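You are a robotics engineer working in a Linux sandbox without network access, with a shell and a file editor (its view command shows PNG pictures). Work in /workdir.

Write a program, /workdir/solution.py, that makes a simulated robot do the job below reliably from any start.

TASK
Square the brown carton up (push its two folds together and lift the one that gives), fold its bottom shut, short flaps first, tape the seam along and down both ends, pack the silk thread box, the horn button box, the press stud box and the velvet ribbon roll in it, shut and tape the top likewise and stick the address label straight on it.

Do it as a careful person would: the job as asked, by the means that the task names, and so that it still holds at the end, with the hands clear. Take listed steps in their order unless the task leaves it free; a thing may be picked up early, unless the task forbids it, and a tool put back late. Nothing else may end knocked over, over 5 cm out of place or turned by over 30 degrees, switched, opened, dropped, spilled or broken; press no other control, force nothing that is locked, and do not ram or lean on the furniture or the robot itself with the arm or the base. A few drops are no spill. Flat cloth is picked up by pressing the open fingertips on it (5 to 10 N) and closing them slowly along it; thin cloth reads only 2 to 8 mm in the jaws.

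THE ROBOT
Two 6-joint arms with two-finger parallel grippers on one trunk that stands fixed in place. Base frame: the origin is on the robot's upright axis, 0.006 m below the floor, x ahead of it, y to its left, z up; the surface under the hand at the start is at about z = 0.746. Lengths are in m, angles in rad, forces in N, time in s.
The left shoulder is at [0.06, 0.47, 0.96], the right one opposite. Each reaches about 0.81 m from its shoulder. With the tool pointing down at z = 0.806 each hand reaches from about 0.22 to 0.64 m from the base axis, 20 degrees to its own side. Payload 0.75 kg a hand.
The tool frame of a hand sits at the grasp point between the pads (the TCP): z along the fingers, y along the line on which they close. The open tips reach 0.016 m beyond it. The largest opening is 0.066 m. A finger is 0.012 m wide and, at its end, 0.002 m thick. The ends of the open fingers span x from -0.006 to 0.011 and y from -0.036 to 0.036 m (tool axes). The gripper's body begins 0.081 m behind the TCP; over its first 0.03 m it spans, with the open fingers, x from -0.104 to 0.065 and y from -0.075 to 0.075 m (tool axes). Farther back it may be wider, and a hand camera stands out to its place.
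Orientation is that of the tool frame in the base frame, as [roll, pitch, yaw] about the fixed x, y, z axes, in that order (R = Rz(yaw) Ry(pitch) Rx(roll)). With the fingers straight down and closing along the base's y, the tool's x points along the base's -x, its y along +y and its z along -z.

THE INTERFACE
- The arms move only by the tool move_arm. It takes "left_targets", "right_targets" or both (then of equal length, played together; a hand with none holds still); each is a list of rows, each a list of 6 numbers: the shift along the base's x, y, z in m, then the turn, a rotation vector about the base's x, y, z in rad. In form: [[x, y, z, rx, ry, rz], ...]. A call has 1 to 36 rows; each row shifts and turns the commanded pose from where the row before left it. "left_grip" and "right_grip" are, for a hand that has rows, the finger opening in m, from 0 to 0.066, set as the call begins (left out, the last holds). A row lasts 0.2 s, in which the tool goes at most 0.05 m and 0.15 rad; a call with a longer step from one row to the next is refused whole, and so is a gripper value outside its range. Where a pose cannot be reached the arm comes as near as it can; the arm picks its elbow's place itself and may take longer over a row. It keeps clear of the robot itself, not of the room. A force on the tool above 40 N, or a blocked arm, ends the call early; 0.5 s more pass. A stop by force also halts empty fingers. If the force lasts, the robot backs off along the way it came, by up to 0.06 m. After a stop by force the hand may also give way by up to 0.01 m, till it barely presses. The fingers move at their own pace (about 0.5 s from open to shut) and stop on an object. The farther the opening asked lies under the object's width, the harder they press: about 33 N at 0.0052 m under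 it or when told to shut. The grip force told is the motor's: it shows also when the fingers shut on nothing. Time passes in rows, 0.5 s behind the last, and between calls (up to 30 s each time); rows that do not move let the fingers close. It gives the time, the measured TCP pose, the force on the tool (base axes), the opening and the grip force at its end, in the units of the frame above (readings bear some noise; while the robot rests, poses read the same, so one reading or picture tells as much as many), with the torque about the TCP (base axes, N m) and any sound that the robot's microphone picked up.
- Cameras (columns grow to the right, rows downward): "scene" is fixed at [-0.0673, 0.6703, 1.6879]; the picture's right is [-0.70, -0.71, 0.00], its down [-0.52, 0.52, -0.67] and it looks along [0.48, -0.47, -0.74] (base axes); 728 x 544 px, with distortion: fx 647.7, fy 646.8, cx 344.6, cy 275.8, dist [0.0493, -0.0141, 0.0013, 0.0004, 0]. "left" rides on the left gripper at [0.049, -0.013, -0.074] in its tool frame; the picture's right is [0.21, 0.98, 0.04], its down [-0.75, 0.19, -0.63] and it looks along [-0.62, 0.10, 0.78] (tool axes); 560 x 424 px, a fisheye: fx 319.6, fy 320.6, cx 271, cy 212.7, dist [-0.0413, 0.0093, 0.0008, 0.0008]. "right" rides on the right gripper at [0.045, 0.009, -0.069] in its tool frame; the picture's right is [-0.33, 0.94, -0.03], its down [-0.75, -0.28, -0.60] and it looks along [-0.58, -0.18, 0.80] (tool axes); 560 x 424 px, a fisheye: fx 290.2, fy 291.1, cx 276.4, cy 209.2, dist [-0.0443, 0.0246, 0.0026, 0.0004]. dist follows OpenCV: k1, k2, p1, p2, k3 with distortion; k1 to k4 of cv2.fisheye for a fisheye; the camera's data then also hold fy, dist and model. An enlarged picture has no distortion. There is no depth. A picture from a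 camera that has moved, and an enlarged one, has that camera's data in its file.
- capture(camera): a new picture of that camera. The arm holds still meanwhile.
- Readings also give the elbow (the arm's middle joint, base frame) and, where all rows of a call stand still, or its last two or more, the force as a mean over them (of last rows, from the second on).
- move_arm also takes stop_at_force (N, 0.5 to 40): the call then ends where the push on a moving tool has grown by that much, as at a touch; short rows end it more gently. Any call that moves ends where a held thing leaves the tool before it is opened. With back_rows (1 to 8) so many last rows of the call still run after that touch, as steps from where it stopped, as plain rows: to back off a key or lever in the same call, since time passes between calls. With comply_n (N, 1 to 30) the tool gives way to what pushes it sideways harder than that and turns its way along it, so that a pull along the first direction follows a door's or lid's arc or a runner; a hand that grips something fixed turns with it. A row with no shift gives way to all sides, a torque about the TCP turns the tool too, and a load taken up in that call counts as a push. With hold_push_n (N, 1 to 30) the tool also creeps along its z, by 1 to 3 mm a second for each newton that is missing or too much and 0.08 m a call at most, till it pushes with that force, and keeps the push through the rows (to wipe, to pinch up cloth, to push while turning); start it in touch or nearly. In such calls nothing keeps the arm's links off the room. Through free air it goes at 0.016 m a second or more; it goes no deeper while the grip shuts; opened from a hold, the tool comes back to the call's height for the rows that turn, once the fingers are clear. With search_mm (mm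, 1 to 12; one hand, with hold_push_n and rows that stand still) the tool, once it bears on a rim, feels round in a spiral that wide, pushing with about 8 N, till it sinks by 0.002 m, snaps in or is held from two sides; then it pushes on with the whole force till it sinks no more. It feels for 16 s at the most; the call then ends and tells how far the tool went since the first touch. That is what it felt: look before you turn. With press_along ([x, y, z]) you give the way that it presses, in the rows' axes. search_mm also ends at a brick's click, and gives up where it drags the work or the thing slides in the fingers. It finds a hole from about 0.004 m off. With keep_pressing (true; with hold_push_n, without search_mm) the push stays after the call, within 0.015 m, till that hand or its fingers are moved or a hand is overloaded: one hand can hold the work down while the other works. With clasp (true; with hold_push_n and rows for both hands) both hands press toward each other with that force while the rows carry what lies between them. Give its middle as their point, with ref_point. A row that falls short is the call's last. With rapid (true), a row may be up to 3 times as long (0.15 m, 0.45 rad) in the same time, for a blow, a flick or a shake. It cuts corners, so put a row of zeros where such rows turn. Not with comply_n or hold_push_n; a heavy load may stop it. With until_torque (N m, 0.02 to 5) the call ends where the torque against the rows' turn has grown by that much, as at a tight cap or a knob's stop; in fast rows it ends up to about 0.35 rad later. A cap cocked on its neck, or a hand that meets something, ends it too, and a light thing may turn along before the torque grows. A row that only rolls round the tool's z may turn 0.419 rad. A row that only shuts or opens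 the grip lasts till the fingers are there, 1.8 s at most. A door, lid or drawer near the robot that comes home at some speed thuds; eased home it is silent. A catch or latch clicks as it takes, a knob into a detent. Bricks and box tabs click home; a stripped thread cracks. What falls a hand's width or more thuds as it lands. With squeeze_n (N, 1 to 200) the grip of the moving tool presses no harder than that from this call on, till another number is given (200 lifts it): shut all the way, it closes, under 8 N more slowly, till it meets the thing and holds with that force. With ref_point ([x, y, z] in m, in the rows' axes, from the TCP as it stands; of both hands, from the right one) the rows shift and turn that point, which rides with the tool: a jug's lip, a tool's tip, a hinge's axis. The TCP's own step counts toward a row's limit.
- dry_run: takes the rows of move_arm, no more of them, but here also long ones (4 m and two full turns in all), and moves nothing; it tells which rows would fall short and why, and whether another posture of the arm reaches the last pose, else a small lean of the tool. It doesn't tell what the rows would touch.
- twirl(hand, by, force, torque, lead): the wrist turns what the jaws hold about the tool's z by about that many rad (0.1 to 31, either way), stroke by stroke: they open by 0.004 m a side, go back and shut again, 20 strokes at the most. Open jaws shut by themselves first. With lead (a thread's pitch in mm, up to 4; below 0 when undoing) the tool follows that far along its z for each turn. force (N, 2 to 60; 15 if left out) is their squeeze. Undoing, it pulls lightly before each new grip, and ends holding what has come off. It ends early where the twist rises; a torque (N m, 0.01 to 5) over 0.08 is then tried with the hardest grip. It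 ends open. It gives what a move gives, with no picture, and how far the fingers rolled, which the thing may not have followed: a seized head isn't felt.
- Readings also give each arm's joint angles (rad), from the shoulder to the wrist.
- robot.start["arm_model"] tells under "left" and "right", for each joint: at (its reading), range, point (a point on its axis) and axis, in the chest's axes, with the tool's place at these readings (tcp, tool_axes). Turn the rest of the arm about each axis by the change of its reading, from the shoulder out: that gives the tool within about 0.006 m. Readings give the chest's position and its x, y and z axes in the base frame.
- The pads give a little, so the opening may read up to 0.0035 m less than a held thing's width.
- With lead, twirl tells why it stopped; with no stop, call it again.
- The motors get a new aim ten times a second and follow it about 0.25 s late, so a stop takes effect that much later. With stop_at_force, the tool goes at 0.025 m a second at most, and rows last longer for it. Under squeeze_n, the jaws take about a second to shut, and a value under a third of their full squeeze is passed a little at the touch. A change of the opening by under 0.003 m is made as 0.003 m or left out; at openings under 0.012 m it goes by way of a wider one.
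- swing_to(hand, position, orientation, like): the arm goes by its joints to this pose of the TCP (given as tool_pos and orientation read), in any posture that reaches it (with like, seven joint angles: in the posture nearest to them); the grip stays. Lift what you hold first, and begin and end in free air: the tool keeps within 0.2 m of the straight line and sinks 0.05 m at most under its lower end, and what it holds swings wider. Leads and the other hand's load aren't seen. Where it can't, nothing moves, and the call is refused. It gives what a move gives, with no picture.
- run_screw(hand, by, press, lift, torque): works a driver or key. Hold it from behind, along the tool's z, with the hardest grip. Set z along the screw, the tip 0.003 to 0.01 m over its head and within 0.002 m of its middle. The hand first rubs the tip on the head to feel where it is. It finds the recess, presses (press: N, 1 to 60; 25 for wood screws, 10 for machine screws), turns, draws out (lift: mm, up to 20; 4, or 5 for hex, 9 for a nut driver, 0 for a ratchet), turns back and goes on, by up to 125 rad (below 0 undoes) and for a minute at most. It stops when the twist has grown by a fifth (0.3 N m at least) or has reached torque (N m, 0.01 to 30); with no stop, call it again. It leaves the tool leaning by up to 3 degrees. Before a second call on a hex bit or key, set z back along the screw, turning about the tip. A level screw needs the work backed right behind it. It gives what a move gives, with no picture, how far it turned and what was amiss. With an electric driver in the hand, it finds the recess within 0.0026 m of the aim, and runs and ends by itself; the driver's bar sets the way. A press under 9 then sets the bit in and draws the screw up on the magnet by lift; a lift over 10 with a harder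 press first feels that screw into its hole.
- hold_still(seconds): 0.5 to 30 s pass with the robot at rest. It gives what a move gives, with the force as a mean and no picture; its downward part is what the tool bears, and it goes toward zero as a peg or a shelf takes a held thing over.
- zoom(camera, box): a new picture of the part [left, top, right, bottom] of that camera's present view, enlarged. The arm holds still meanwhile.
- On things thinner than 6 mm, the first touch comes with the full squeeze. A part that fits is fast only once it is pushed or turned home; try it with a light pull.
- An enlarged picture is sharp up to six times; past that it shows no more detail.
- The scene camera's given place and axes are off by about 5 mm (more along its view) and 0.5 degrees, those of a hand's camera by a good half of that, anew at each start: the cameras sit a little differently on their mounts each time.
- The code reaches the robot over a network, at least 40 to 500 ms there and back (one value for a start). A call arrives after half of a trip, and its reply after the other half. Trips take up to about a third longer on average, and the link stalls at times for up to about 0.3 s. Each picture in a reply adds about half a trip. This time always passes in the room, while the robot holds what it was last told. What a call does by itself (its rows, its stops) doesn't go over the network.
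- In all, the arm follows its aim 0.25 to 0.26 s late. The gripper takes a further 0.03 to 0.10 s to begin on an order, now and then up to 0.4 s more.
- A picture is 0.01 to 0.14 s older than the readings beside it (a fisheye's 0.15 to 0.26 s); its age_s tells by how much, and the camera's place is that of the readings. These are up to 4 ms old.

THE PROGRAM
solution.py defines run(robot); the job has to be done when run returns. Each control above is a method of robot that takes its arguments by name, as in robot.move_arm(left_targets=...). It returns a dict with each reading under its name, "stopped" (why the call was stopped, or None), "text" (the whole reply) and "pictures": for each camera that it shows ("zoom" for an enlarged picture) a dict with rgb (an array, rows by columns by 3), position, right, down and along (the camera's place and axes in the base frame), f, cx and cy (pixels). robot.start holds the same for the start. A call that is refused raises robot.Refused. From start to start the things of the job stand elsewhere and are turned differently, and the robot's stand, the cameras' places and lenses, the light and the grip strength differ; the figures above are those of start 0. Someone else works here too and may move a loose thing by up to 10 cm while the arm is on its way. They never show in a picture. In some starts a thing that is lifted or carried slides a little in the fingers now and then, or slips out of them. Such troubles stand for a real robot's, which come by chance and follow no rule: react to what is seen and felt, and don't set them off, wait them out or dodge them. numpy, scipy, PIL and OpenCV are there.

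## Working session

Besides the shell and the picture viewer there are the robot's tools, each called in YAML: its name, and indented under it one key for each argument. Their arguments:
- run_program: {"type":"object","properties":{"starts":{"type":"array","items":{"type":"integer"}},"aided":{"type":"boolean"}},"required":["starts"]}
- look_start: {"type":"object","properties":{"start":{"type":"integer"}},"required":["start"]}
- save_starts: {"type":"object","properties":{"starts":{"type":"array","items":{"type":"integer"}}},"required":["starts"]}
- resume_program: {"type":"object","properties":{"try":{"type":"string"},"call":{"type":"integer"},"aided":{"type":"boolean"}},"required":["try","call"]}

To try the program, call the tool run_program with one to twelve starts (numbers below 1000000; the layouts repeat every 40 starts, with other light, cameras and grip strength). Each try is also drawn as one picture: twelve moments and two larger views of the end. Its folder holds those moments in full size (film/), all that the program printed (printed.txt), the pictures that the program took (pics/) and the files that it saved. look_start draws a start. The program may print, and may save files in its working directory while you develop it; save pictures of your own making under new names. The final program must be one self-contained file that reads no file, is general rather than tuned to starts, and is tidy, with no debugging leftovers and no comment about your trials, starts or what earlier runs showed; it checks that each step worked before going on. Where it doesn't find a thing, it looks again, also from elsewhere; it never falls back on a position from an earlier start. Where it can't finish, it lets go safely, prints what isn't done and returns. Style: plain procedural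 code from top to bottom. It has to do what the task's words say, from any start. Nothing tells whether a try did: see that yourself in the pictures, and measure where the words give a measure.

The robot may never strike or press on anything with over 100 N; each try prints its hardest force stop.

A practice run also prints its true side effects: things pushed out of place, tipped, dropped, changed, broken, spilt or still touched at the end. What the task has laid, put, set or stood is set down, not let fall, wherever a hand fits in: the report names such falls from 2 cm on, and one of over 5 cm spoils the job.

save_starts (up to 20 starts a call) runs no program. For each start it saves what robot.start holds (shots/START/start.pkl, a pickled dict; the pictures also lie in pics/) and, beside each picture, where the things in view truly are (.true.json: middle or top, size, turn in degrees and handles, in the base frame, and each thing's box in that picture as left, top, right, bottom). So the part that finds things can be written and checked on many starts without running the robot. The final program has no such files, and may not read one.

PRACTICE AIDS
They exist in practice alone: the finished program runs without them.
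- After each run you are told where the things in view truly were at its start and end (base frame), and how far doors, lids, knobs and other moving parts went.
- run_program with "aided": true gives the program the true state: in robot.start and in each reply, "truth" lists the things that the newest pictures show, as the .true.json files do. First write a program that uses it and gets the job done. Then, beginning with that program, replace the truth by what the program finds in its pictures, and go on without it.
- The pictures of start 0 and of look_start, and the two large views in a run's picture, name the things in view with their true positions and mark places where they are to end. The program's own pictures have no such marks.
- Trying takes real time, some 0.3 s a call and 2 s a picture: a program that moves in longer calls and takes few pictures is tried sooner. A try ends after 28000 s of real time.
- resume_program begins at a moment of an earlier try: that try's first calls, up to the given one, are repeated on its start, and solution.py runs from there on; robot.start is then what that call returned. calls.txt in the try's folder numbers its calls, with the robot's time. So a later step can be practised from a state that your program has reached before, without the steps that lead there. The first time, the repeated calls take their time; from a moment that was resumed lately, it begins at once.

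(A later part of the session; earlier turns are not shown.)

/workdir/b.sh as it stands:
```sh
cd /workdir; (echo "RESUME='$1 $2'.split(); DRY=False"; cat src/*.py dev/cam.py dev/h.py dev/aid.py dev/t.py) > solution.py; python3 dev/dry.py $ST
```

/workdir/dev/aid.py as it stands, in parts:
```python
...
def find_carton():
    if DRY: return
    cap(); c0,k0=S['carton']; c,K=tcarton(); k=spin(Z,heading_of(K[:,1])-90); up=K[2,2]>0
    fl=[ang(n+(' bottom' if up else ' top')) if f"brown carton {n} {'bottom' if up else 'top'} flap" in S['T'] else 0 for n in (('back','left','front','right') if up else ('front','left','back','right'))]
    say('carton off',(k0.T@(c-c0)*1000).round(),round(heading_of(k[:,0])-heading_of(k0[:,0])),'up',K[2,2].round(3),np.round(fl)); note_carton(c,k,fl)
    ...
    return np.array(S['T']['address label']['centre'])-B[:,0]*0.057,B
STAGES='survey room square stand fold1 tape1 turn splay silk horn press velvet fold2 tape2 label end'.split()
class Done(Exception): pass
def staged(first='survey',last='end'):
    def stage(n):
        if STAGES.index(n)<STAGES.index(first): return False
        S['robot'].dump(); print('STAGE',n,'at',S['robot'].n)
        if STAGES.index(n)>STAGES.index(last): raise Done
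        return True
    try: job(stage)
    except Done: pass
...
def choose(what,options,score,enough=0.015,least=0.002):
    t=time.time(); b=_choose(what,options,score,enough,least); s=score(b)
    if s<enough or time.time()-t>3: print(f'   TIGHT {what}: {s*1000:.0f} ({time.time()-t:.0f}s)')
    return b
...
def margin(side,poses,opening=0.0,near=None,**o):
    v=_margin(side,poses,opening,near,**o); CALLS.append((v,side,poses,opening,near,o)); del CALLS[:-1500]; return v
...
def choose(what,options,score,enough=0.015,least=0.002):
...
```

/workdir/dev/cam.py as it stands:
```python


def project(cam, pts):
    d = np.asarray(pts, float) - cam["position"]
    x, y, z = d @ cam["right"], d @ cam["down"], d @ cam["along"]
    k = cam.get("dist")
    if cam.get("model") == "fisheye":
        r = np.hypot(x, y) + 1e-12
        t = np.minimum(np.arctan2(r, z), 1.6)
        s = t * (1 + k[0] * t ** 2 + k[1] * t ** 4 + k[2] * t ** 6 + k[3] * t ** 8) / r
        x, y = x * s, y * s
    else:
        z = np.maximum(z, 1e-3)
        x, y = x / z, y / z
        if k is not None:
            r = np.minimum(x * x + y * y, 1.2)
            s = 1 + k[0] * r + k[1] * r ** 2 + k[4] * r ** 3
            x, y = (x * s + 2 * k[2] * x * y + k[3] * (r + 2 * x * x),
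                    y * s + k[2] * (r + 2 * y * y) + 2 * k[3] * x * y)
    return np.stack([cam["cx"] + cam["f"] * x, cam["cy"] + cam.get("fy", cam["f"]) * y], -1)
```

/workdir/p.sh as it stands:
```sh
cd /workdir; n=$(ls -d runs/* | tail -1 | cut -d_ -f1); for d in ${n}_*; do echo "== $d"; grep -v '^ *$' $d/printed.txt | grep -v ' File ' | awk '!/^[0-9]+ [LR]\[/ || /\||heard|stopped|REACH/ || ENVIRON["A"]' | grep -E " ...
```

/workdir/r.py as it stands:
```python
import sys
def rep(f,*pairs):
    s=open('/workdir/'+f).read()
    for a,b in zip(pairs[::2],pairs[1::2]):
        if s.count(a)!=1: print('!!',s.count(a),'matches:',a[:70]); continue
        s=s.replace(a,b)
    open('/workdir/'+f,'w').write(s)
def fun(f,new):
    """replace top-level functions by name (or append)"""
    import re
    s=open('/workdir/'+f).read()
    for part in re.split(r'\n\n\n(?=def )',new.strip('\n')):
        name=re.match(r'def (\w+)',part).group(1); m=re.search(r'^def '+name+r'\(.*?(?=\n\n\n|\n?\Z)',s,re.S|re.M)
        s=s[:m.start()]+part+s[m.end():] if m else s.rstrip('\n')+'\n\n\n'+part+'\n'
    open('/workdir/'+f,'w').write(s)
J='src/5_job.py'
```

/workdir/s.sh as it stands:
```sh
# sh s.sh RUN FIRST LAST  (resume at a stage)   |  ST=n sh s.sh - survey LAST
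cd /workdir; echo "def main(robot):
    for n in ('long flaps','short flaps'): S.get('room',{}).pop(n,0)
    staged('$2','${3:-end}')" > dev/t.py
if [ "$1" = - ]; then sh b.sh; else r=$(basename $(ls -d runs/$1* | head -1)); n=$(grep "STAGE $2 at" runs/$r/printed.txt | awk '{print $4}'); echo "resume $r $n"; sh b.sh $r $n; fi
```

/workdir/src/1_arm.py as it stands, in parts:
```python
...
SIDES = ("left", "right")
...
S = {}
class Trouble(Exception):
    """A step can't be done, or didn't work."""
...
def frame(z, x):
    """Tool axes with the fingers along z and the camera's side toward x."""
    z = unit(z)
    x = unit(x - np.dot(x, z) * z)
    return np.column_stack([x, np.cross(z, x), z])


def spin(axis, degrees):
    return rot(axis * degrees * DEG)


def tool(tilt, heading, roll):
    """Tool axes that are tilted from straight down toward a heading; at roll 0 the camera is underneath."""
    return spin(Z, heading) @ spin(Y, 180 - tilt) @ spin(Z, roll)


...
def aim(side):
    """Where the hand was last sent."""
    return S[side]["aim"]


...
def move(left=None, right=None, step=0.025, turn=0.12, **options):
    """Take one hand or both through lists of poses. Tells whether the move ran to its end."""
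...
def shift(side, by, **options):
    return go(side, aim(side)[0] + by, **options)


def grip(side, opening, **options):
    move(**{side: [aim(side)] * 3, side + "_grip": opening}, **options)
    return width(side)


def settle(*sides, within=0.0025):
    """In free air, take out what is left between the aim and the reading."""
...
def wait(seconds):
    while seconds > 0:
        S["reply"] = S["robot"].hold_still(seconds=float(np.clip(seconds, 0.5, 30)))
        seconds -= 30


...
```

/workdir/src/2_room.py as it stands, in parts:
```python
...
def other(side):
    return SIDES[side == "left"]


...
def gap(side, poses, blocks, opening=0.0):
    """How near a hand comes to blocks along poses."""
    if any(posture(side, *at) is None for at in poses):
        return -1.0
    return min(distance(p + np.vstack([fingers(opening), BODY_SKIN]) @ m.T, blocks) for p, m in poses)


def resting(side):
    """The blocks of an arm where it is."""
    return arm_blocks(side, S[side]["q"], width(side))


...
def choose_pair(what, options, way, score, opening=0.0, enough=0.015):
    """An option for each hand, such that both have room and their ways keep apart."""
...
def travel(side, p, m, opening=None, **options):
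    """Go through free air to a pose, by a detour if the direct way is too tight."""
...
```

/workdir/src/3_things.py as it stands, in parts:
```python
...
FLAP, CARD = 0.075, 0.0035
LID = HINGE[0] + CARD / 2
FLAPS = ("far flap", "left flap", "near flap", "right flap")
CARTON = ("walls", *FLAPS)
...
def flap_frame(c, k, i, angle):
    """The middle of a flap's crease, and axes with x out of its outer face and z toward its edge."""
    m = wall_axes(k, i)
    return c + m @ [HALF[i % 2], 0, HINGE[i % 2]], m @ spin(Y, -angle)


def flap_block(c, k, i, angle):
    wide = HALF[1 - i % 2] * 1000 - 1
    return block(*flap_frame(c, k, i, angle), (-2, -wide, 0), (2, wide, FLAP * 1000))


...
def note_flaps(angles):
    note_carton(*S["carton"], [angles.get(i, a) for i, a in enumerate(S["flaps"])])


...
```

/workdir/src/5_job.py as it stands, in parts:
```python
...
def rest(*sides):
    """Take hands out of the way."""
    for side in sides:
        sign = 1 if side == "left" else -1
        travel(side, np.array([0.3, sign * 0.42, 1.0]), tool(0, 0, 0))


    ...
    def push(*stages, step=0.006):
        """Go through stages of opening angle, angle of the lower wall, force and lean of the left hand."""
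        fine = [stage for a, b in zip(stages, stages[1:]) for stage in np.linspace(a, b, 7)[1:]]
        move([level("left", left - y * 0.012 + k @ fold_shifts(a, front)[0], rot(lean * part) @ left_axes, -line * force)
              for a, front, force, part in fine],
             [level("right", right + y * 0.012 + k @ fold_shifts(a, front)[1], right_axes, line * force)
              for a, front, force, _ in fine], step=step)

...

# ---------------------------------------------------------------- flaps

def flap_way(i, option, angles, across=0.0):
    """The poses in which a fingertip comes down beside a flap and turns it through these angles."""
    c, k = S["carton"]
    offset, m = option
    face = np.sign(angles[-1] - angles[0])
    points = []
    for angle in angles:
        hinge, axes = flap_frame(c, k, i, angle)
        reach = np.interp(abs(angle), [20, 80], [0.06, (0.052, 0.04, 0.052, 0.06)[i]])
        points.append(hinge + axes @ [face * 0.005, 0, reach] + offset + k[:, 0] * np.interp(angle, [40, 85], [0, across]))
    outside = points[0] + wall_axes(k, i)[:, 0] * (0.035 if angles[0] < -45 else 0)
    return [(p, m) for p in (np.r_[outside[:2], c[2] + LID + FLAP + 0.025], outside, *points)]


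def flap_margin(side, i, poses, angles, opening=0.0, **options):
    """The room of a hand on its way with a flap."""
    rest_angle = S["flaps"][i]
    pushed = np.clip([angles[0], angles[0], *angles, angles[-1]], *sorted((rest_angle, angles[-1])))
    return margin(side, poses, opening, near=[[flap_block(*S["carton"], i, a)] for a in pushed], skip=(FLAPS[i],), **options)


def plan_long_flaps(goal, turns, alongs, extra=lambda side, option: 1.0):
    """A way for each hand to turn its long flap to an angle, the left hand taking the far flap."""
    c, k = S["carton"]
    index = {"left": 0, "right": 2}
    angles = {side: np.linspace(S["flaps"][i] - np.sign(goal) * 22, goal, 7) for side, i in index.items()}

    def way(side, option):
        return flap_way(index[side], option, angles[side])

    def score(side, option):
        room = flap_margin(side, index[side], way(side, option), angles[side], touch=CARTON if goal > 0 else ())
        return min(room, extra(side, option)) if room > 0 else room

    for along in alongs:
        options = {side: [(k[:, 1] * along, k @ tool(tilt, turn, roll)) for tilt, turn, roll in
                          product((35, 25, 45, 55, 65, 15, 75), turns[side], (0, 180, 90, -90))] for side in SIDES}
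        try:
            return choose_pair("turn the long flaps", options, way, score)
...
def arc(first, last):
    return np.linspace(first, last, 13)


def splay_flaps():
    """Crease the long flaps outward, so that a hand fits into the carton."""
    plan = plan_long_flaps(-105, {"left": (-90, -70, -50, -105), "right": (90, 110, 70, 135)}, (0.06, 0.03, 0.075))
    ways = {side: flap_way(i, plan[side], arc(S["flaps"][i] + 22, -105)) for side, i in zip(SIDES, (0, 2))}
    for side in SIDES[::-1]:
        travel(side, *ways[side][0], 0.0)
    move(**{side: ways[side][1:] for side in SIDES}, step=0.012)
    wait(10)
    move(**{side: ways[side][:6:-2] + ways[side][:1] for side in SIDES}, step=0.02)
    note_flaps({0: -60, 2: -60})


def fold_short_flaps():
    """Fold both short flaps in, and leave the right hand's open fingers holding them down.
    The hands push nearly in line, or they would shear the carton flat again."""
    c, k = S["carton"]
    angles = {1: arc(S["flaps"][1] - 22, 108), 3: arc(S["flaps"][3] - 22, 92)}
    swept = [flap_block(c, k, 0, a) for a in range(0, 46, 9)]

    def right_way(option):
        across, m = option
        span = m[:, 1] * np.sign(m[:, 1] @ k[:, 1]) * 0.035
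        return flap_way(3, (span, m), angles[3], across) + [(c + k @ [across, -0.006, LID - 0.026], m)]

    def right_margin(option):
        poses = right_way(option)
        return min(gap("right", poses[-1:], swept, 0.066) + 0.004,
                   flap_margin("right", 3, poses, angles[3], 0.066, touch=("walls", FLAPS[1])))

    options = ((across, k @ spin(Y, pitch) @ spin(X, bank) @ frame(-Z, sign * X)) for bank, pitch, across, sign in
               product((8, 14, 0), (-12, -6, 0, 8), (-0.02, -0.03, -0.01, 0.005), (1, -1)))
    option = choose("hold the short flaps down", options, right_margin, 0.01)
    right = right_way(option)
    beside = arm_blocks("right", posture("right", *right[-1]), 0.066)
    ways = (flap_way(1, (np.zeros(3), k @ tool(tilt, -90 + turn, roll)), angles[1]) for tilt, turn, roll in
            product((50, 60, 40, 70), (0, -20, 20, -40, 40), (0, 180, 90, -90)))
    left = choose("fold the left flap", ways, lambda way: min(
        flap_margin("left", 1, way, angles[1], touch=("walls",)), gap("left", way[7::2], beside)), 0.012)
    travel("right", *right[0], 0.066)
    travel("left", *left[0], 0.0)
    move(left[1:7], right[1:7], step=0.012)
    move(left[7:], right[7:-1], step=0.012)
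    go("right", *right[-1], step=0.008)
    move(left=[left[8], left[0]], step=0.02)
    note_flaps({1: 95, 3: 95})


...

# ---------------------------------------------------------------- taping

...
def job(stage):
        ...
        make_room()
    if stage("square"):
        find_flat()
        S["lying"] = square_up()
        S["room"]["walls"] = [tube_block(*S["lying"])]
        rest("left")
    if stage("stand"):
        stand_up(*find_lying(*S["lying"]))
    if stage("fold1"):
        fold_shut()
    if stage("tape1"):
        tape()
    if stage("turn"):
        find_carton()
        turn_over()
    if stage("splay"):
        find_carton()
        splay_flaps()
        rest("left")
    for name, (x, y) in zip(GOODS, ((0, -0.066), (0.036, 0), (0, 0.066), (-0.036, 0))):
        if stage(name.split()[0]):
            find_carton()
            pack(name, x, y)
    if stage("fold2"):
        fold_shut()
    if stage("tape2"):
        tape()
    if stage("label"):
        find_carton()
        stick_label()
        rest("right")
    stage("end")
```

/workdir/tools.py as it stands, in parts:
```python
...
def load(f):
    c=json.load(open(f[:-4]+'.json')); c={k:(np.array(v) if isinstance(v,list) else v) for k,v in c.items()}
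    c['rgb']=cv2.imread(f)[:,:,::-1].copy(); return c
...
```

```bash
cd /workdir && cp -r src /tmp/src_before_pinch && python3 - <<'E'
from r import *
fun(J,'''def splay_flaps():
    """Crease the long flaps outward, so that a hand fits into the carton."""
    index = {"left": 0, "right": 2}

    def way(side, option):
        return pinch_way(index[side], option, -105)

    options = list(product((0.04, 0.025, 0.01, -0.01), (45, 55, 35, 62, 20), (1, -1)))
    plan = choose_pair("splay the long flaps", {side: options for side in SIDES}, way,
                       lambda side, option: margin(side, way(side, option), 0.02, skip=(FLAPS[index[side]],)), 0.03, 0.006)
    ways = {side: way(side, plan[side]) for side in SIDES}
    pinch(ways)
    move(**{side: ways[side][2:] for side in SIDES}, turn=0.07)
    wait(10)
    release({side: pinch_way(index[side], plan[side], -62) for side in SIDES})
    note_flaps({0: -60, 2: -60})


def fold_shut():
    """Fold the short flaps in, then the long ones over them, and crease those."""
    fold_short_flaps()
    options = product((0.083,), (60, 70, 50, 80, 40), (1, -1))
    option = choose("fold the far flap", options, lambda option: margin(
        "left", pinch_way(0, option, 46), 0.02, skip=FLAPS[:1], beside=resting("right")))
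    way = pinch_way(0, option, 46)
    pinch({"left": way})
    move(left=way[2:], turn=0.07)
    wait(6)
    shift("right", -aim("right")[1][:, 2] * 0.05 + Z * 0.07, step=0.012)
    note_flaps({0: 46})
    move(left=pinch_way(0, option, 66)[2:], turn=0.07)
    wait(8)
    release({"left": pinch_way(0, option, 42)})
    note_flaps({0: 40, 1: 85, 3: 85})
    plan = plan_long_flaps()
    ways = {side: flap_way(i, plan[side], arc(S["flaps"][i] - 22, 95)) for side, i in zip(SIDES, (0, 2))}
    for side in SIDES[::-1]:
        travel(side, *ways[side][0], 0.0)
    move(**{side: ways[side][1:] for side in SIDES}, step=0.012)
    wait(10)
    move(**{side: ways[side][-3:-8:-2] + ways[side][:1] for side in SIDES}, step=0.02)
    note_flaps({0: 50, 1: 87, 2: 50, 3: 87})
    rest("right", "left")
    find_carton()


def plan_long_flaps():
    """A way for each hand to push its long flap shut, the left hand taking the far flap."""
    c, k = S["carton"]
    index, turns = {"left": 0, "right": 2}, {"left": (-115, -135, -90, -70), "right": (45, 20, 70, 0, 90)}
    angles = {side: np.linspace(S["flaps"][i] - 22, 95, 7) for side, i in index.items()}

    def way(side, option):
        return flap_way(index[side], option, angles[side])

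    def score(side, option):
        return flap_margin(side, index[side], way(side, option), angles[side], touch=CARTON)

    for along in (0, 0.03, 0.06):
        options = {side: [(k[:, 1] * along, k @ tool(tilt, turn, roll)) for tilt, turn, roll in
                          product((35, 25, 45, 55, 65, 15, 75), turns[side], (0, 180, 90, -90))] for side in SIDES}
        try:
            return choose_pair("shut the long flaps", options, way, score)
        except Trouble:
            continue
    raise Trouble("there is no room to shut the long flaps")
''')
rep(J,'def splay_flaps():','''def pinch_way(i, option, goal):
    """The poses in which a hand comes to a flap's edge, takes it by its faces and turns it to an angle."""
    along, pitch, sign = option
    poses = []
    for angle in np.linspace(S["flaps"][i], goal, 9):
        hinge, axes = flap_frame(*S["carton"], i, angle)
        z = axes @ spin(X, -pitch) @ -Z
        poses.append((hinge + axes @ [0, along, FLAP - 0.024], frame(z, sign * np.cross(z, axes[:, 0]))))
    return [drawn_back(*poses[0]), *poses]


def drawn_back(p, m):
    return p - m[:, 2] * 0.06, m


def pinch(ways):
    """Take flaps by their faces, at the start of these ways."""
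    for side in sorted(ways, reverse=True):
        travel(side, *ways[side][0], 0.036)
    settle(*ways)
    move(**{side: way[1:2] for side, way in ways.items()}, step=0.012)
    for side in ways:
        if grip(side, 0.0, squeeze_n=200) < 0.0008:
            raise Trouble("a flap was missed")


def release(ways):
    """Let go of flaps at the end of these ways."""
    move(**{side: way[-1:] for side, way in ways.items()}, turn=0.07)
    for side in ways:
        grip(side, 0.02)
    move(**{side: [drawn_back(*way[-1])] for side, way in ways.items()}, step=0.015)


def brace():
    """Crease the left flap inward on its own. It then keeps the open tube from shearing flat under a push."""
    options = product((60, 56, 52, 48, 44), product((0, 0.02, -0.02, 0.035, -0.035), (0, 10, -10, 20, -20), (1, -1)))
    goal, option = choose("crease the left flap", options, lambda both: margin(
        "right", pinch_way(1, both[1], both[0]), 0.02, skip=FLAPS[1:2]), 0.004)
    way = pinch_way(1, option, goal)
    pinch({"right": way})
    move(right=way[2:], turn=0.07)
    wait(10)
    release({"right": pinch_way(1, option, 0.62 * goal)})
    note_flaps({1: 0.55 * goal})


def splay_flaps():''',
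'''    if stage("fold1"):
        fold_shut()''','''    if stage("brace"):
        find_carton()
        brace()
    if stage("fold1"):
        find_carton()
        fold_shut()''','''    if stage("fold2"):
''','''    if stage("fold2"):
        find_carton()
''','''    move(left[1:7], right[1:7], step=0.012)
    move(left[7:], right[7:-1], step=0.012)
''','''    move(left[1:3], right[1:3], step=0.012)
    move(left[4::2], right[4:-1:2])
''')
rep('dev/aid.py','stand fold1','stand brace fold1')
E
cat > dev/t.py <<'E'
def main(robot):
    staged('brace','fold1')
E
V=1 sh b.sh 068_start9 26 | grep -vE '^[0-9]+ [LR]\['
```

```text
STAGE brace at 26
STAGE fold1 at 34
   TIGHT hold the short flaps down: 7 (1s)
   TIGHT shut the long flaps: 13 (2s)
STAGE tape1 at 59
END 59 174
```

resume_program:
  try: "068_start9"
  call: 26
  aided: true

```text
start 9: the program ran to its end; ended at 160 s after 26 calls; force stops 0; side effects: swap carton back bottom is still touched; picture: runs/071_start9/film.png
truly, at the start (base frame, m): brown carton middle [0.449, -0.078, 0.745], turned -93.0 degrees; silk thread box middle [0.343, 0.147, 0.76], turned -145.0 degrees; brown carton inside top [0.405, -0.076, 0.821], turned -93.0 degrees; horn button box middle [0.376, 0.245, 0.759], turned 87.0 degrees; press stud box middle [0.566, 0.259, 0.757], turned 161.0 degrees; velvet ribbon roll middle [0.427, 0.128, 0.757], turned 50.0 degrees; address label middle [0.535, 0.143, 0.818], turned -93.0 degrees; label feeder middle [0.561, 0.142, 0.78], turned -93.0 degrees; brown carton front bottom flap middle [0.361, -0.074, 0.745], turned to 0.0 degrees (shut 90.0, open 0.0); brown carton left bottom flap middle [0.366, -0.044, 0.751], turned to 0.0 degrees (shut 90.0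, open 0.0); brown carton back bottom flap middle [0.353, -0.223, 0.754], turned to 0.0 degrees (shut 90.0, open 0.0); brown carton left wall middle [0.451, -0.048, 0.751], turned to 2.0 degrees (shut 90.0, open 0.0); brown carton right bottom flap middle [0.356, -0.254, 0.747], turned to -0.0 degrees (shut 90.0, open 0.0); black project board middle [0.441, -0.153, 0.737], turned -93.0 degrees; brown carton back wall middle [0.442, -0.228, 0.754], turned to 178.0 degrees (shut 90.0, open 0.0); brown carton right wall middle [0.44, -0.258, 0.747], turned to 2.0 degrees (shut 90.0, open 0.0)
truly, at the end (base frame, m): brown carton middle [0.353, -0.225, 0.867], turned -35.0 degrees; silk thread box middle [0.343, 0.147, 0.76], turned -145.0 degrees; brown carton inside top [0.394, -0.167, 0.921], turned -35.0 degrees; horn button box middle [0.376, 0.245, 0.759], turned 87.0 degrees; press stud box middle [0.566, 0.259, 0.757], turned 161.0 degrees; velvet ribbon roll middle [0.427, 0.128, 0.757], turned 50.0 degrees; address label middle [0.535, 0.143, 0.818], turned -93.0 degrees; brown carton left bottom flap middle [0.333, -0.13, 0.943], turned to 57.7 degrees (shut 90.0, open 0.0); brown carton back bottom flap middle [0.437, -0.118, 0.973], turned to 9.4 degrees (shut 90.0, open 0.0); brown carton front bottom flap middle [0.347, -0.235, 0.955], turned to -1.5 degrees (shut 90.0, open 0.0); brown carton left wall middle [0.313, -0.103, 0.877], turned to 87.1 degrees (shut 90.0, open 0.0); brown carton back wall middle [0.447, -0.104, 0.886], turned to 92.9 degrees (shut 90.0, open 0.0); brown carton right bottom flap middle [0.457, -0.208, 0.909], turned to 112.2 degrees (shut 90.0, open 0.0); brown carton right wall middle [0.488, -0.226, 0.877], turned to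 87.1 degrees (shut 90.0, open 0.0); brown carton left top flap middle [0.319, -0.095, 0.792], turned to 0.0 degrees (shut 90.0, open 0.0); brown carton back top flap middle [0.453, -0.096, 0.798], turned to 0.4 degrees (shut 90.0, open 0.0)
truly, parts that move: brown carton front bottom flap turns from 90 (shut) to 0 (open) degrees: 0 at the start, -1.8 to 0.1 on the way, -1.5 at the end; brown carton left bottom flap turns from 90 (shut) to 0 (open) degrees: 0 at the start, 0 to 104.6 on the way, 57.7 at the end; brown carton back bottom flap turns from 90 (shut) to 0 (open) degrees: 0 at the start, -0.7 to 9.4 on the way, 9.4 at the end; brown carton left wall turns from 90 (shut) to 0 (open) degrees: 2 at the start, 2 to 91.1 on the way, 87.1 at the end; brown carton right bottom flap turns from 90 (shut) to 0 (open) degrees: -0 at the start, -0 to 112.3 on the way, 112.2 at the end; brown carton back wall turns from 90 (shut) to 0 (open) degrees: 178 at the start, 88.9 to 178 on the way, 92.9 at the end; brown carton right wall turns from 90 (shut) to 0 (open) degrees: 2 at the start, 2 to 91.1 on the way, 87.1 at the end; brown carton back top flap turns from 90 (shut) to 0 (open) degrees: 0.3 at the start, -0.5 to 0.5 on the way, 0.4 at the end
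```

```bash
cd /workdir && sh p.sh
```

```text
== runs/071_start9
STAGE brace at 26
 carton off [-4. -7. 0.] 2 up 1.0 [-1. 0. 0. -0.] 
31 R[331 -83 964] e[2 -1 -3] F[0 2 4] g2.2 | W85.6 c[346,-211,869] y-45 t90 
32 R[359 -117 946] e[3 -1 5] F[0 -1 8] g4.0 | W85.5 c[351,-210,875] y-48 t90 FT=4 LB=53 
34 R[349 -106 956] e[1 0 0] F[2 0 0] g2.2 | W86.6 c[348,-208,874] y-46 t89 LB=36 
35 R[349 -105 957] e[1 1 1] F[2 1 -3] g20.5 | W86.8 c[347,-205,869] y-46 t90 LB=30 
36 R[373 -133 1005] e[2 0 1] F[0 0 -5] g20.2 | W86.7 c[348,-206,869] y-45 t90 LB=29 
STAGE fold1 at 36
 carton off [12. 1. 0.] 5 up 1.0 [1. 29. -1. -0.] 
 TIGHT hold the short flaps down: 6 (1s)
42 L[359 -105 917] e[1 2 9] F[0 -2 6] R[407 -170 928] e[2 1 4] F[2 0 6] g65.5 | W88.4 c[337,-205,869] y-49 t90 LB=103 RB=86 
43 R[402 -164 900] e[0 2 4] F[2 1 6] g65.5 | W88.4 c[337,-204,869] y-49 t90 LB=105 RB=112 
44 L[333 -80 1018] e[1 1 -3] F[3 -8 -2] | W88.4 c[337,-204,869] y-49 t90 LB=56 RB=112 
48 L[403 -45 970] e[2 -2 -1] F[-3 5 1] g2.5 | W91.1 c[356,-204,869] y-47 t90 LB=56 RB=110 
49 L[387 -60 975] e[12 8 20] F[-4 21 12] g13.7 | W87.1 c[359,-210,869] y-40 t88 BB=9 LB=57 RB=112 
51 R[399 -177 1016] e[-1 1 2] F[0 0 -4] g65.5 | W87.1 c[356,-219,869] y-37 t88 BB=9 LB=57 RB=112 
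52 L[364 -81 985] e[0 0 0] F[-2 1 4] g16.2 stopped in row 8 (left hand): the arm was blocked; the commanded pose is now the measured one | W87.1 c[353,-225,867] y-35 t83 BB=9 LB=58 RB=112 
Traceback (most recent call last):
AssertionError
END 52 160
```

```bash
cd /workdir && python3 - <<'E'
s=open('src/5_job.py').read()
a=s.index('# ---------------------------------------------------------------- flaps'); b=s.index('# ---------------------------------------------------------------- taping')
s=s[:a]+'''# ---------------------------------------------------------------- flaps

def sweep(i, goal):
    return np.linspace(S["flaps"][i] - 22, goal, 9)


def push_way(i, option, goal, reach):
    """The poses in which a fingertip comes down beside a flap and pushes it in to an angle."""
    c, k = S["carton"]
    offset, m = option
    points = []
    for angle in sweep(i, goal):
        hinge, axes = flap_frame(c, k, i, angle)
        points.append(hinge + axes @ [0.005, 0, np.interp(abs(angle), [20, 80], [0.06, reach])] + offset)
    return [(p, m) for p in (np.r_[points[0][:2], c[2] + LID + FLAP + 0.025], *points)]


def push_margin(side, i, option, goal, reach, **options):
    flap = [[flap_block(*S["carton"], i, max(a, S["flaps"][i]))] for a in (-180, *sweep(i, goal))]
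    return margin(side, push_way(i, option, goal, reach), near=flap, skip=FLAPS[i:i + 1], **options)


def push_pair(flaps, goal, reach, turns, offsets, seconds):
    """Push two opposite flaps in at once, so that the carton stays where it is, and hold them for a while."""
    c, k = S["carton"]
    index = dict(zip(SIDES, flaps))

    def way(side, option):
        return push_way(index[side], option, goal, reach)

    def score(side, option):
        return push_margin(side, index[side], option, goal, reach, touch=CARTON)

    for offset in offsets:
        options = {side: [(k[:, 1] * offset, k @ tool(tilt, turn, roll)) for tilt, turn, roll in
                          product((35, 45, 25, 55, 65, 75), headings, (0, 180, 90, -90))] for side, headings in zip(SIDES, turns)}
        try:
            plan = choose_pair("push the flaps in", options, way, score, enough=0.012)
            break
        except Trouble:
            if offset == offsets[-1]:
                raise
    ways = {side: way(side, plan[side]) for side in SIDES}
    for side in SIDES[::-1]:
        travel(side, *ways[side][0], 0.0)
    move(**{side: ways[side][1:2] for side in SIDES})
    move(**{side: ways[side][2:] for side in SIDES})
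    wait(seconds)
    move(**{side: ways[side][-2:3:-2] + ways[side][:1] for side in SIDES})
    note_flaps({i: 52 for i in flaps})


def press_flap(i, goal, reach, keep_off):
    """Push a short flap down with the right hand and stay there. Gives the way back."""
    c, k = S["carton"]
    options = ((k[:, 0] * across, k @ spin(Y, pitch) @ spin(X, bank) @ frame(-Z, sign * X)) for bank, pitch, across, sign in
               product((0, 10, -10, 20), (0, 10, -10, 20, -20), (-0.03, -0.015, -0.045, 0, 0.02), (1, -1)))
    option = choose("press a short flap down", options, lambda option: min(
        gap("right", push_way(i, option, goal, reach)[-1:], keep_off),
        push_margin("right", i, option, goal, reach, beside=resting("left"))), 0.01)
    way = push_way(i, option, goal, reach)
    travel("right", *way[0], 0.0)
    move(right=way[1:], step=0.012)
    return way[-3:2:-2] + way[:1]


def pinch_way(i, option, goal):
    """The poses in which a hand comes to a flap's edge, takes it by its faces and turns it to an angle."""
    along, pitch, sign = option
    poses = []
    for angle in np.linspace(S["flaps"][i], goal, 9):
        hinge, axes = flap_frame(*S["carton"], i, angle)
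        z = axes @ spin(X, -pitch) @ -Z
        poses.append((hinge + axes @ [0, along, FLAP - 0.024], frame(z, sign * np.cross(z, axes[:, 0]))))
    return [drawn_back(*poses[0]), *poses]


def drawn_back(p, m):
    return p - m[:, 2] * 0.06, m


def pinch(ways):
    """Take flaps by their faces, at the start of these ways."""
    for side in sorted(ways, reverse=True):
        travel(side, *ways[side][0], 0.036)
    settle(*ways)
    move(**{side: way[1:2] for side, way in ways.items()}, step=0.012)
    for side in ways:
        if grip(side, 0.0, squeeze_n=200) < 0.0008:
            raise Trouble("a flap was missed")


def release(ways):
    """Let go of flaps at the end of these ways."""
    move(**{side: way[-1:] for side, way in ways.items()}, turn=0.07)
    for side in ways:
        grip(side, 0.02)
    move(**{side: [drawn_back(*way[-1])] for side, way in ways.items()}, step=0.015)


def brace():
    """Crease the left flap inward on its own. It then keeps the open tube from shearing flat under a push."""
    options = product((60, 56, 52, 48, 44), product((0, 0.02, -0.02, 0.035, -0.035), (0, 10, -10, 20, -20), (1, -1)))
    goal, option = choose("crease the left flap", options, lambda both: margin(
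        "right", pinch_way(1, both[1], both[0]), 0.02, skip=FLAPS[1:2]), 0.004)
    way = pinch_way(1, option, goal)
    pinch({"right": way})
    move(right=way[2:], turn=0.07)
    wait(10)
    release({"right": pinch_way(1, option, 0.55 * goal)})
    note_flaps({1: 0.5 * goal})


def splay_flaps():
    """Crease the long flaps outward, so that a hand fits into the carton."""
    index = {"left": 0, "right": 2}

    def way(side, option):
        return pinch_way(index[side], option, -105)

    options = list(product((0.04, 0.025, 0.01, -0.01), (45, 55, 35, 62, 20), (1, -1)))
    plan = choose_pair("splay the long flaps", {side: options for side in SIDES}, way,
                       lambda side, option: margin(side, way(side, option), 0.02, skip=(FLAPS[index[side]],)), 0.03, 0.006)
    ways = {side: way(side, plan[side]) for side in SIDES}
    pinch(ways)
    move(**{side: ways[side][2:] for side in SIDES}, turn=0.07)
    wait(10)
    release({side: pinch_way(index[side], plan[side], -62) for side in SIDES})
    note_flaps({0: -60, 2: -60})


def fold_shut():
    """Fold the short flaps in, then the long ones over them. A long flap jams on short ones that stand up,
    so one of those is creased far in and the other held down till the first long flap lies over both."""
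    push_pair((1, 3), 100, 0.045, ((-90, -110, -70, -130, -50), (90, 70, 110, 50)), (0,), 4)
    find_carton()
    option = choose("fold the far flap", product((0.083,), (70, 60, 80, 50), (1, -1)),
                    lambda option: margin("left", pinch_way(0, option, 50), 0.02, skip=FLAPS[:2]), 0.01)
    pinch({"left": pinch_way(0, option, 40)})
    back = press_flap(3, 142, 0.038, [])
    wait(10)
    move(right=back)
    note_flaps({3: 81})
    back = press_flap(1, 100, 0.055, [flap_block(*S["carton"], 0, a) for a in range(0, 41, 8)])
    move(left=pinch_way(0, option, 40)[2:], turn=0.07)
    note_flaps({0: 40, 1: 85, 3: 85})
    shift("right", -aim("right")[1][:, 2] * 0.05 + Z * 0.06, step=0.015)
    move(left=pinch_way(0, option, 66)[2:], turn=0.07)
    wait(8)
    release({"left": pinch_way(0, option, 42)})
    note_flaps({0: 36})
    push_pair((0, 2), 95, 0.052, ((-115, -135, -90, -70), (45, 20, 70, 0, 90)), (0, 0.03, 0.06), 10)
    rest("right", "left")
    find_carton()


'''+s[b:]
open('src/5_job.py','w').write(s)
E
V=1 sh s.sh 071 fold1 fold1 | grep -vE '^[0-9]+ [LR]\['
```

```text
resume 071_start9 36
STAGE fold1 at 36
   TIGHT press a short flap down: 7 (1s)
STAGE tape1 at 67
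END 67 213
```

resume_program:
  try: "071_start9"
  call: 36
  aided: true

```text
start 9: the program ran to its end; ended at 269 s after 41 calls; force stops 0; side effects: none; picture: runs/072_start9/film.png
truly, at the start (base frame, m): brown carton middle [0.449, -0.078, 0.745], turned -93.0 degrees; silk thread box middle [0.343, 0.147, 0.76], turned -145.0 degrees; brown carton inside top [0.405, -0.076, 0.821], turned -93.0 degrees; horn button box middle [0.376, 0.245, 0.759], turned 87.0 degrees; press stud box middle [0.566, 0.259, 0.757], turned 161.0 degrees; velvet ribbon roll middle [0.427, 0.128, 0.757], turned 50.0 degrees; address label middle [0.535, 0.143, 0.818], turned -93.0 degrees; label feeder middle [0.561, 0.142, 0.78], turned -93.0 degrees; brown carton front bottom flap middle [0.361, -0.074, 0.745], turned to 0.0 degrees (shut 90.0, open 0.0); brown carton left bottom flap middle [0.366, -0.044, 0.751], turned to 0.0 degrees (shut 90.0, open 0.0); brown carton back bottom flap middle [0.353, -0.223, 0.754], turned to 0.0 degrees (shut 90.0, open 0.0); brown carton left wall middle [0.451, -0.048, 0.751], turned to 2.0 degrees (shut 90.0, open 0.0); brown carton right bottom flap middle [0.356, -0.254, 0.747], turned to -0.0 degrees (shut 90.0, open 0.0); black project board middle [0.441, -0.153, 0.737], turned -93.0 degrees; brown carton back wall middle [0.442, -0.228, 0.754], turned to 178.0 degrees (shut 90.0, open 0.0); brown carton right wall middle [0.44, -0.258, 0.747], turned to 2.0 degrees (shut 90.0, open 0.0)
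truly, at the end (base frame, m): brown carton middle [0.394, -0.162, 0.869], turned -40.0 degrees; silk thread box middle [0.343, 0.147, 0.76], turned -145.0 degrees; brown carton inside top [0.444, -0.103, 0.914], turned -40.0 degrees; horn button box middle [0.376, 0.245, 0.759], turned 87.0 degrees; press stud box middle [0.566, 0.259, 0.757], turned 161.0 degrees; velvet ribbon roll middle [0.427, 0.128, 0.757], turned 50.0 degrees; address label middle [0.535, 0.143, 0.818], turned -93.0 degrees; brown carton front bottom flap middle [0.395, -0.161, 0.958], turned to 1.7 degrees (shut 90.0, open 0.0); red tape gun middle [0.434, -0.474, 0.772], turned 7.0 degrees; brown carton right bottom flap middle [0.499, -0.149, 0.917], turned to 88.4 degrees (shut 90.0, open 0.0); brown carton front top flap middle [0.394, -0.162, 0.781], turned to -0.0 degrees (shut 90.0, open 0.0); brown carton right wall middle [0.528, -0.174, 0.869], turned to 87.7 degrees (shut 90.0, open 0.0); brown carton left bottom flap middle [0.393, -0.062, 0.92], turned to 83.8 degrees (shut 90.0, open 0.0); brown carton back bottom flap middle [0.481, -0.068, 0.948], turned to 42.5 degrees (shut 90.0, open 0.0); brown carton right top flap middle [0.528, -0.174, 0.785], turned to -0.0 degrees (shut 90.0, open 0.0); black project board middle [0.441, -0.153, 0.737], turned -93.0 degrees
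truly, parts that move: brown carton front bottom flap turns from 90 (shut) to 0 (open) degrees: 0 at the start, -1.8 to 2.7 on the way, 1.7 at the end; brown carton left bottom flap turns from 90 (shut) to 0 (open) degrees: 0 at the start, 0 to 100.7 on the way, 83.8 at the end; brown carton back bottom flap turns from 90 (shut) to 0 (open) degrees: 0 at the start, -1.3 to 76.6 on the way, 42.5 at the end; brown carton left wall turns from 90 (shut) to 0 (open) degrees: 2 at the start, 2 to 90.9 on the way, 87.7 at the end; brown carton right bottom flap turns from 90 (shut) to 0 (open) degrees: -0 at the start, -0 to 136.2 on the way, 88.4 at the end; brown carton back wall turns from 90 (shut) to 0 (open) degrees: 178 at the start, 89.1 to 178 on the way, 92.3 at the end; brown carton right wall turns from 90 (shut) to 0 (open) degrees: 2 at the start, 2 to 90.9 on the way, 87.7 at the end; brown carton back top flap turns from 90 (shut) to 0 (open) degrees: 0.3 at the start, 0.3 to 2 on the way, 2 at the end
```

```bash
cd /workdir && sh p.sh
```

```text
== runs/072_start9
STAGE fold1 at 36
 carton off [12. 1. 0.] 5 up 1.0 [1. 29. -1. -0.] 
42 L[364 -110 922] e[2 1 9] F[-1 -2 6] R[449 -195 918] e[0 3 5] F[2 0 7] | W87.5 c[353,-205,869] y-44 t90 LB=97 RB=78 
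44 L[333 -79 1019] e[1 2 -2] F[4 -9 -1] R[498 -250 1021] e[0 0 0] F[-11 0 -1] | W87.3 c[353,-205,869] y-44 t90 LB=58 RB=45 
 carton off [5. -0. 0.] 2 up 1.0 [-1. 58. -1. 45.] 
51 L[402 -40 971] e[0 -1 1] F[-4 5 2] g2.5 | W86.2 c[358,-196,870] y-44 t90 LB=58 RB=45 
53 R[485 -196 1021] e[-1 2 0] F[8 5 2] | W86.2 c[358,-196,869] y-44 t90 LB=58 RB=45 
54 R[479 -190 895] e[-1 2 6] F[0 3 8] | W87.4 c[361,-197,869] y-44 t90 LB=58 RB=135 
 TIGHT press a short flap down: 7 (1s)
56 R[485 -199 1021] e[-2 -1 0] F[-8 -6 -3] | W88.7 c[365,-200,869] y-44 t90 LB=58 RB=82 
58 R[353 -98 1020] e[0 1 -1] F[8 6 1] | W88.5 c[365,-200,869] y-44 t90 LB=58 RB=82 
59 R[373 -113 920] e[2 3 9] F[2 1 15] | W88.6 c[365,-200,869] y-44 t90 LB=86 RB=82 
60 L[379 -62 964] e[0 1 5] F[0 5 3] g2.5 | W90.9 c[365,-201,869] y-44 t89 BB=37 LB=87 RB=84 
62 L[369 -73 944] e[0 0 4] F[-2 7 4] g2.5 | W90.1 c[367,-200,870] y-43 t90 BB=64 LB=88 RB=88 
64 L[378 -64 959] e[-1 0 1] F[2 -10 0] g2.5 | W89.7 c[366,-199,870] y-43 t90 BB=43 LB=86 RB=86 
65 L[378 -63 958] e[0 1 1] F[2 -6 -3] g20.5 | W89.4 c[366,-199,869] y-43 t90 BB=35 LB=85 RB=86 
66 L[329 -35 971] e[1 0 -1] F[3 -9 -4] g20.5 | W89.4 c[365,-198,869] y-42 t90 BB=35 LB=85 RB=86 
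72 L[426 -134 929] e[0 1 9] F[2 -3 6] R[392 -168 922] e[0 2 2] F[-1 -2 5] | W87.7 c[395,-162,869] y-40 t90 BB=76 FB=3 LB=88 RB=89 
74 L[455 -102 1026] e[0 1 5] F[-10 11 -4] R[337 -228 1021] e[1 0 0] F[6 3 0] | W87.7 c[394,-162,869] y-40 t90 BB=42 LB=84 RB=88 
 carton off [60. 5. 0.] 4 up 1.0 [42. 84. 2. 88.] 
STAGE tape1 at 77
END 77 268
```

```bash
cd /workdir && ls shots/9/pics; python3 - <<'E'
from tools import *
from itertools import product
from scipy.spatial.transform import Rotation as R
for cam in('scene','left','right'):
    f=f'shots/9/pics/000_{cam}.png'; c=load(f); t=json.load(open(f[:-4]+'.true.json')); t=t if isinstance(t,list) else t['things']
    for x in t:
        if 'size' in x and 'centre' in x:
            P=np.array(x['centre'])+(np.array(list(product((-.5,.5),repeat=3)))*x['size'])@R.from_euler('z',x['yaw'],degrees=True).as_matrix().T
            u=project(c,P); print(cam,x['name'],[v for k,v in x.items() if 'box' in k],np.r_[u.min(0),u.max(0)].round())
E
python3 - <<'E'
import pickle
f=open('/workdir/runs/072_start9/state.pkl','rb'); i,d=pickle.load(f); print(d['T']['silk thread box'])
E
```

```text
000_left.json
000_left.png
000_left.true.json
000_right.json
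000_right.png
000_right.true.json
000_scene.json
000_scene.png
000_scene.true.json
scene brown carton [] [341. 276. 439. 382.]
scene silk thread box [[259, 231, 306, 278]] [264. 230. 312. 279.]
scene horn button box [[276, 207, 299, 237]] [272. 202. 305. 238.]
scene press stud box [[345, 183, 379, 197]] [351. 181. 386. 205.]
scene velvet ribbon roll [[313, 237, 338, 264]] [315. 233. 349. 266.]
scene address label [[351, 190, 406, 223]] [345. 189. 413. 226.]
scene label feeder [[348, 182, 423, 256]] [352. 180. 430. 258.]
scene black project board [[257, 203, 633, 546]] [242. 187. 675. 726.]
left brown carton [[61, 69, 91, 151]] [-34.  63.  76. 139.]
left silk thread box [[97, -32, 208, 79]] [116. -36. 201.  62.]
left horn button box [[206, 30, 275, 91]] [210.  24. 282.  85.]
left press stud box [[209, 174, 260, 236]] [207. 169. 261. 233.]
left velvet ribbon roll [[111, 69, 166, 123]] [105.  54. 173. 121.]
left address label [[102, 147, 170, 243]] [101. 144. 168. 239.]
left label feeder [[91, 147, 198, 260]] [ 86. 137. 199. 257.]
left black project board [[-55, -94, 297, 241]] [-145.  -18.  299.  238.]
right brown carton [] [228. 117. 389. 214.]
right silk thread box [[415, 36, 492, 122]] [421.  28. 490. 102.]
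right horn button box [[474, 69, 531, 126]] [485.  64. 527. 102.]
right press stud box [[495, 180, 519, 191]] [486. 165. 524. 212.]
right velvet ribbon roll [[425, 116, 469, 162]] [424.  97. 475. 151.]
right address label [] [453. 168. 503. 244.]
right label feeder [] [419. 160. 510. 261.]
right black project board [[-3, 39, 535, 287]] [ -2.  22. 513. 301.]
{'name': 'silk thread box', 'centre': [0.343, 0.147, 0.76], 'size': [0.09, 0.048, 0.034], 'yaw': -145.0, 'tilt': 0, 'foot_top_z': [0.743, 0.777]}
```

```bash
cd /workdir && python3 - <<'E'
from r import *
s=open(J).read()
a=s.index('def push_pair'); b=s.index('def pinch_way')
s=s[:a]+'''def slanting(headings, offsets=(np.zeros(3),)):
    k = S["carton"][1]
    return [(offset, k @ tool(tilt, heading, roll)) for offset, tilt, heading, roll in
            product(offsets, (35, 45, 25, 55, 65, 75), headings, (0, 180, 90, -90))]


def upright():
    k = S["carton"][1]
    return [(k[:, 0] * across, k @ spin(Y, pitch) @ spin(X, bank) @ frame(-Z, sign * X)) for bank, pitch, across, sign in
            product((0, 10, -10, 20), (10, -10, 20, -20, 0), (-0.03, -0.015, -0.045, 0, 0.02, 0.035), (1, -1))]


def way_back(way):
    return way[-2:3:-2] + way[:1]


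def push_flap(side, i, options, goal, reach, keep_off=()):
    """Push a flap in while the other hand holds the carton, and stay there. Gives the way back."""
    option = choose(f"push the {FLAPS[i]} in", options, lambda option: min(
        gap(side, push_way(i, option, goal, reach)[-1:], keep_off),
        push_margin(side, i, option, goal, reach, touch=() if i % 2 else CARTON, beside=resting(other(side)))))
    way = push_way(i, option, goal, reach)
    travel(side, *way[0], 0.0)
    move(**{side: way[1:]}, step=0.012)
    return way_back(way)


def fold_short_flaps():
    """Push both short flaps in at once, so that the carton stays where it is."""
    index = {"left": 1, "right": 3}

    def way(side, option):
        return push_way(index[side], option, 105, 0.045)

    plan = choose_pair("fold the short flaps", {"left": slanting((-90, -110, -70, -130, -50)), "right": slanting((90, 70, 110, 50))},
                       way, lambda side, option: push_margin(side, index[side], option, 105, 0.045, touch=CARTON))
    ways = {side: way(side, plan[side]) for side in SIDES}
    for side in SIDES[::-1]:
        travel(side, *ways[side][0], 0.0)
    move(**{side: ways[side][1:2] for side in SIDES})
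    move(**{side: ways[side][2:] for side in SIDES})
    wait(4)
    move(**{side: way_back(ways[side]) for side in SIDES})
    note_flaps({1: 55, 3: 55})


'''+s[b:]
a=s.index('    move(left=pinch_way(0, option, 66)'); b=s.index('    rest("right", "left")\n    find_carton()')
s=s[:a]+'''    move(left=pinch_way(0, option, 66)[2:], turn=0.07)
    note_flaps({0: 66})
    right = push_flap("right", 2, slanting((45, 20, 70, 0, 90), [S["carton"][1][:, 1] * -0.05]), 100, 0.04)
    note_flaps({2: 90})
    release({"left": pinch_way(0, option, 40)})
    note_flaps({0: 35})
    left = push_flap("left", 0, slanting((-115, -135, -90, -70), [S["carton"][1][:, 1] * 0.05]), 100, 0.05)
    wait(10)
    move(left, right)
    note_flaps({0: 52, 2: 52})
'''+s[b:]
open(J,'w').write(s)
rep(J,'''    push_pair((1, 3), 100, 0.045, ((-90, -110, -70, -130, -50), (90, 70, 110, 50)), (0,), 4)
''','''    fold_short_flaps()
''','press_flap(3, 142, 0.038, [])','push_flap("right", 3, upright(), 145, 0.038)','press_flap(1, 100, 0.055,','push_flap("right", 1, upright(), 105, 0.055,')
E
V=1 sh s.sh 071 fold1 tape1 | grep -vE '^[0-9]+ [LR]\['
```

```text
resume 071_start9 36
STAGE fold1 at 36
   TIGHT push the right flap in: 10 (1s)
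   TIGHT push the left flap in: 6 (1s)
STAGE tape1 at 66
STAGE turn at 120
END 120 339
```

resume_program:
  try: "071_start9"
  call: 36
  aided: true

```text
start 9: the program ran to its end; ended at 370 s after 97 calls; force stops 0; side effects: none; picture: runs/073_start9/film.png
truly, at the start (base frame, m): brown carton middle [0.449, -0.078, 0.745], turned -93.0 degrees; silk thread box middle [0.343, 0.147, 0.76], turned -145.0 degrees; brown carton inside top [0.405, -0.076, 0.821], turned -93.0 degrees; horn button box middle [0.376, 0.245, 0.759], turned 87.0 degrees; press stud box middle [0.566, 0.259, 0.757], turned 161.0 degrees; velvet ribbon roll middle [0.427, 0.128, 0.757], turned 50.0 degrees; address label middle [0.535, 0.143, 0.818], turned -93.0 degrees; label feeder middle [0.561, 0.142, 0.78], turned -93.0 degrees; brown carton front bottom flap middle [0.361, -0.074, 0.745], turned to 0.0 degrees (shut 90.0, open 0.0); brown carton left bottom flap middle [0.366, -0.044, 0.751], turned to 0.0 degrees (shut 90.0, open 0.0); brown carton back bottom flap middle [0.353, -0.223, 0.754], turned to 0.0 degrees (shut 90.0, open 0.0); brown carton left wall middle [0.451, -0.048, 0.751], turned to 2.0 degrees (shut 90.0, open 0.0); brown carton right bottom flap middle [0.356, -0.254, 0.747], turned to -0.0 degrees (shut 90.0, open 0.0); black project board middle [0.441, -0.153, 0.737], turned -93.0 degrees; brown carton back wall middle [0.442, -0.228, 0.754], turned to 178.0 degrees (shut 90.0, open 0.0); brown carton right wall middle [0.44, -0.258, 0.747], turned to 2.0 degrees (shut 90.0, open 0.0)
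truly, at the end (base frame, m): brown carton middle [0.294, -0.153, 0.869], turned 0.0 degrees; silk thread box middle [0.343, 0.147, 0.76], turned -145.0 degrees; brown carton inside top [0.294, -0.076, 0.914], turned 0.0 degrees; horn button box middle [0.376, 0.245, 0.759], turned 87.0 degrees; press stud box middle [0.566, 0.259, 0.757], turned 161.0 degrees; velvet ribbon roll middle [0.427, 0.128, 0.757], turned 50.0 degrees; address label middle [0.535, 0.143, 0.818], turned -93.0 degrees; brown carton right wall middle [0.401, -0.076, 0.869], turned to 89.9 degrees (shut 90.0, open 0.0); brown carton right bottom flap middle [0.363, -0.076, 0.918], turned to 86.9 degrees (shut 90.0, open 0.0); red tape gun middle [0.447, -0.48, 0.772], turned 6.0 degrees; brown carton right top flap middle [0.401, -0.076, 0.785], turned to 0.0 degrees (shut 90.0, open 0.0); brown carton back bottom flap middle [0.295, -0.028, 0.945], turned to 50.3 degrees (shut 90.0, open 0.0); brown carton back wall middle [0.295, 0.001, 0.869], turned to 90.1 degrees (shut 90.0, open 0.0); brown carton front bottom flap middle [0.294, -0.153, 0.958], turned to -0.7 degrees (shut 90.0, open 0.0); brown carton back top flap middle [0.295, 0.001, 0.781], turned to 0.1 degrees (shut 90.0, open 0.0); black project board middle [0.441, -0.153, 0.737], turned -93.0 degrees
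truly, parts that move: brown carton front bottom flap turns from 90 (shut) to 0 (open) degrees: 0 at the start, -1.5 to 2.2 on the way, -0.7 at the end; brown carton left bottom flap turns from 90 (shut) to 0 (open) degrees: 0 at the start, 0 to 103.5 on the way, 89.5 at the end; brown carton back bottom flap turns from 90 (shut) to 0 (open) degrees: 0 at the start, -1.3 to 90.3 on the way, 50.3 at the end; brown carton left wall turns from 90 (shut) to 0 (open) degrees: 2 at the start, 2 to 91.3 on the way, 87.4 at the end; brown carton right bottom flap turns from 90 (shut) to 0 (open) degrees: -0 at the start, -0 to 139.1 on the way, 86.9 at the end; brown carton back wall turns from 90 (shut) to 0 (open) degrees: 178 at the start, 87.6 to 178 on the way, 90.1 at the end; brown carton right wall turns from 90 (shut) to 0 (open) degrees: 2 at the start, 2 to 92.4 on the way, 89.9 at the end; brown carton left top flap turns from 90 (shut) to 0 (open) degrees: 0 at the start, 0 to 0 on the way, 0 at the end
```

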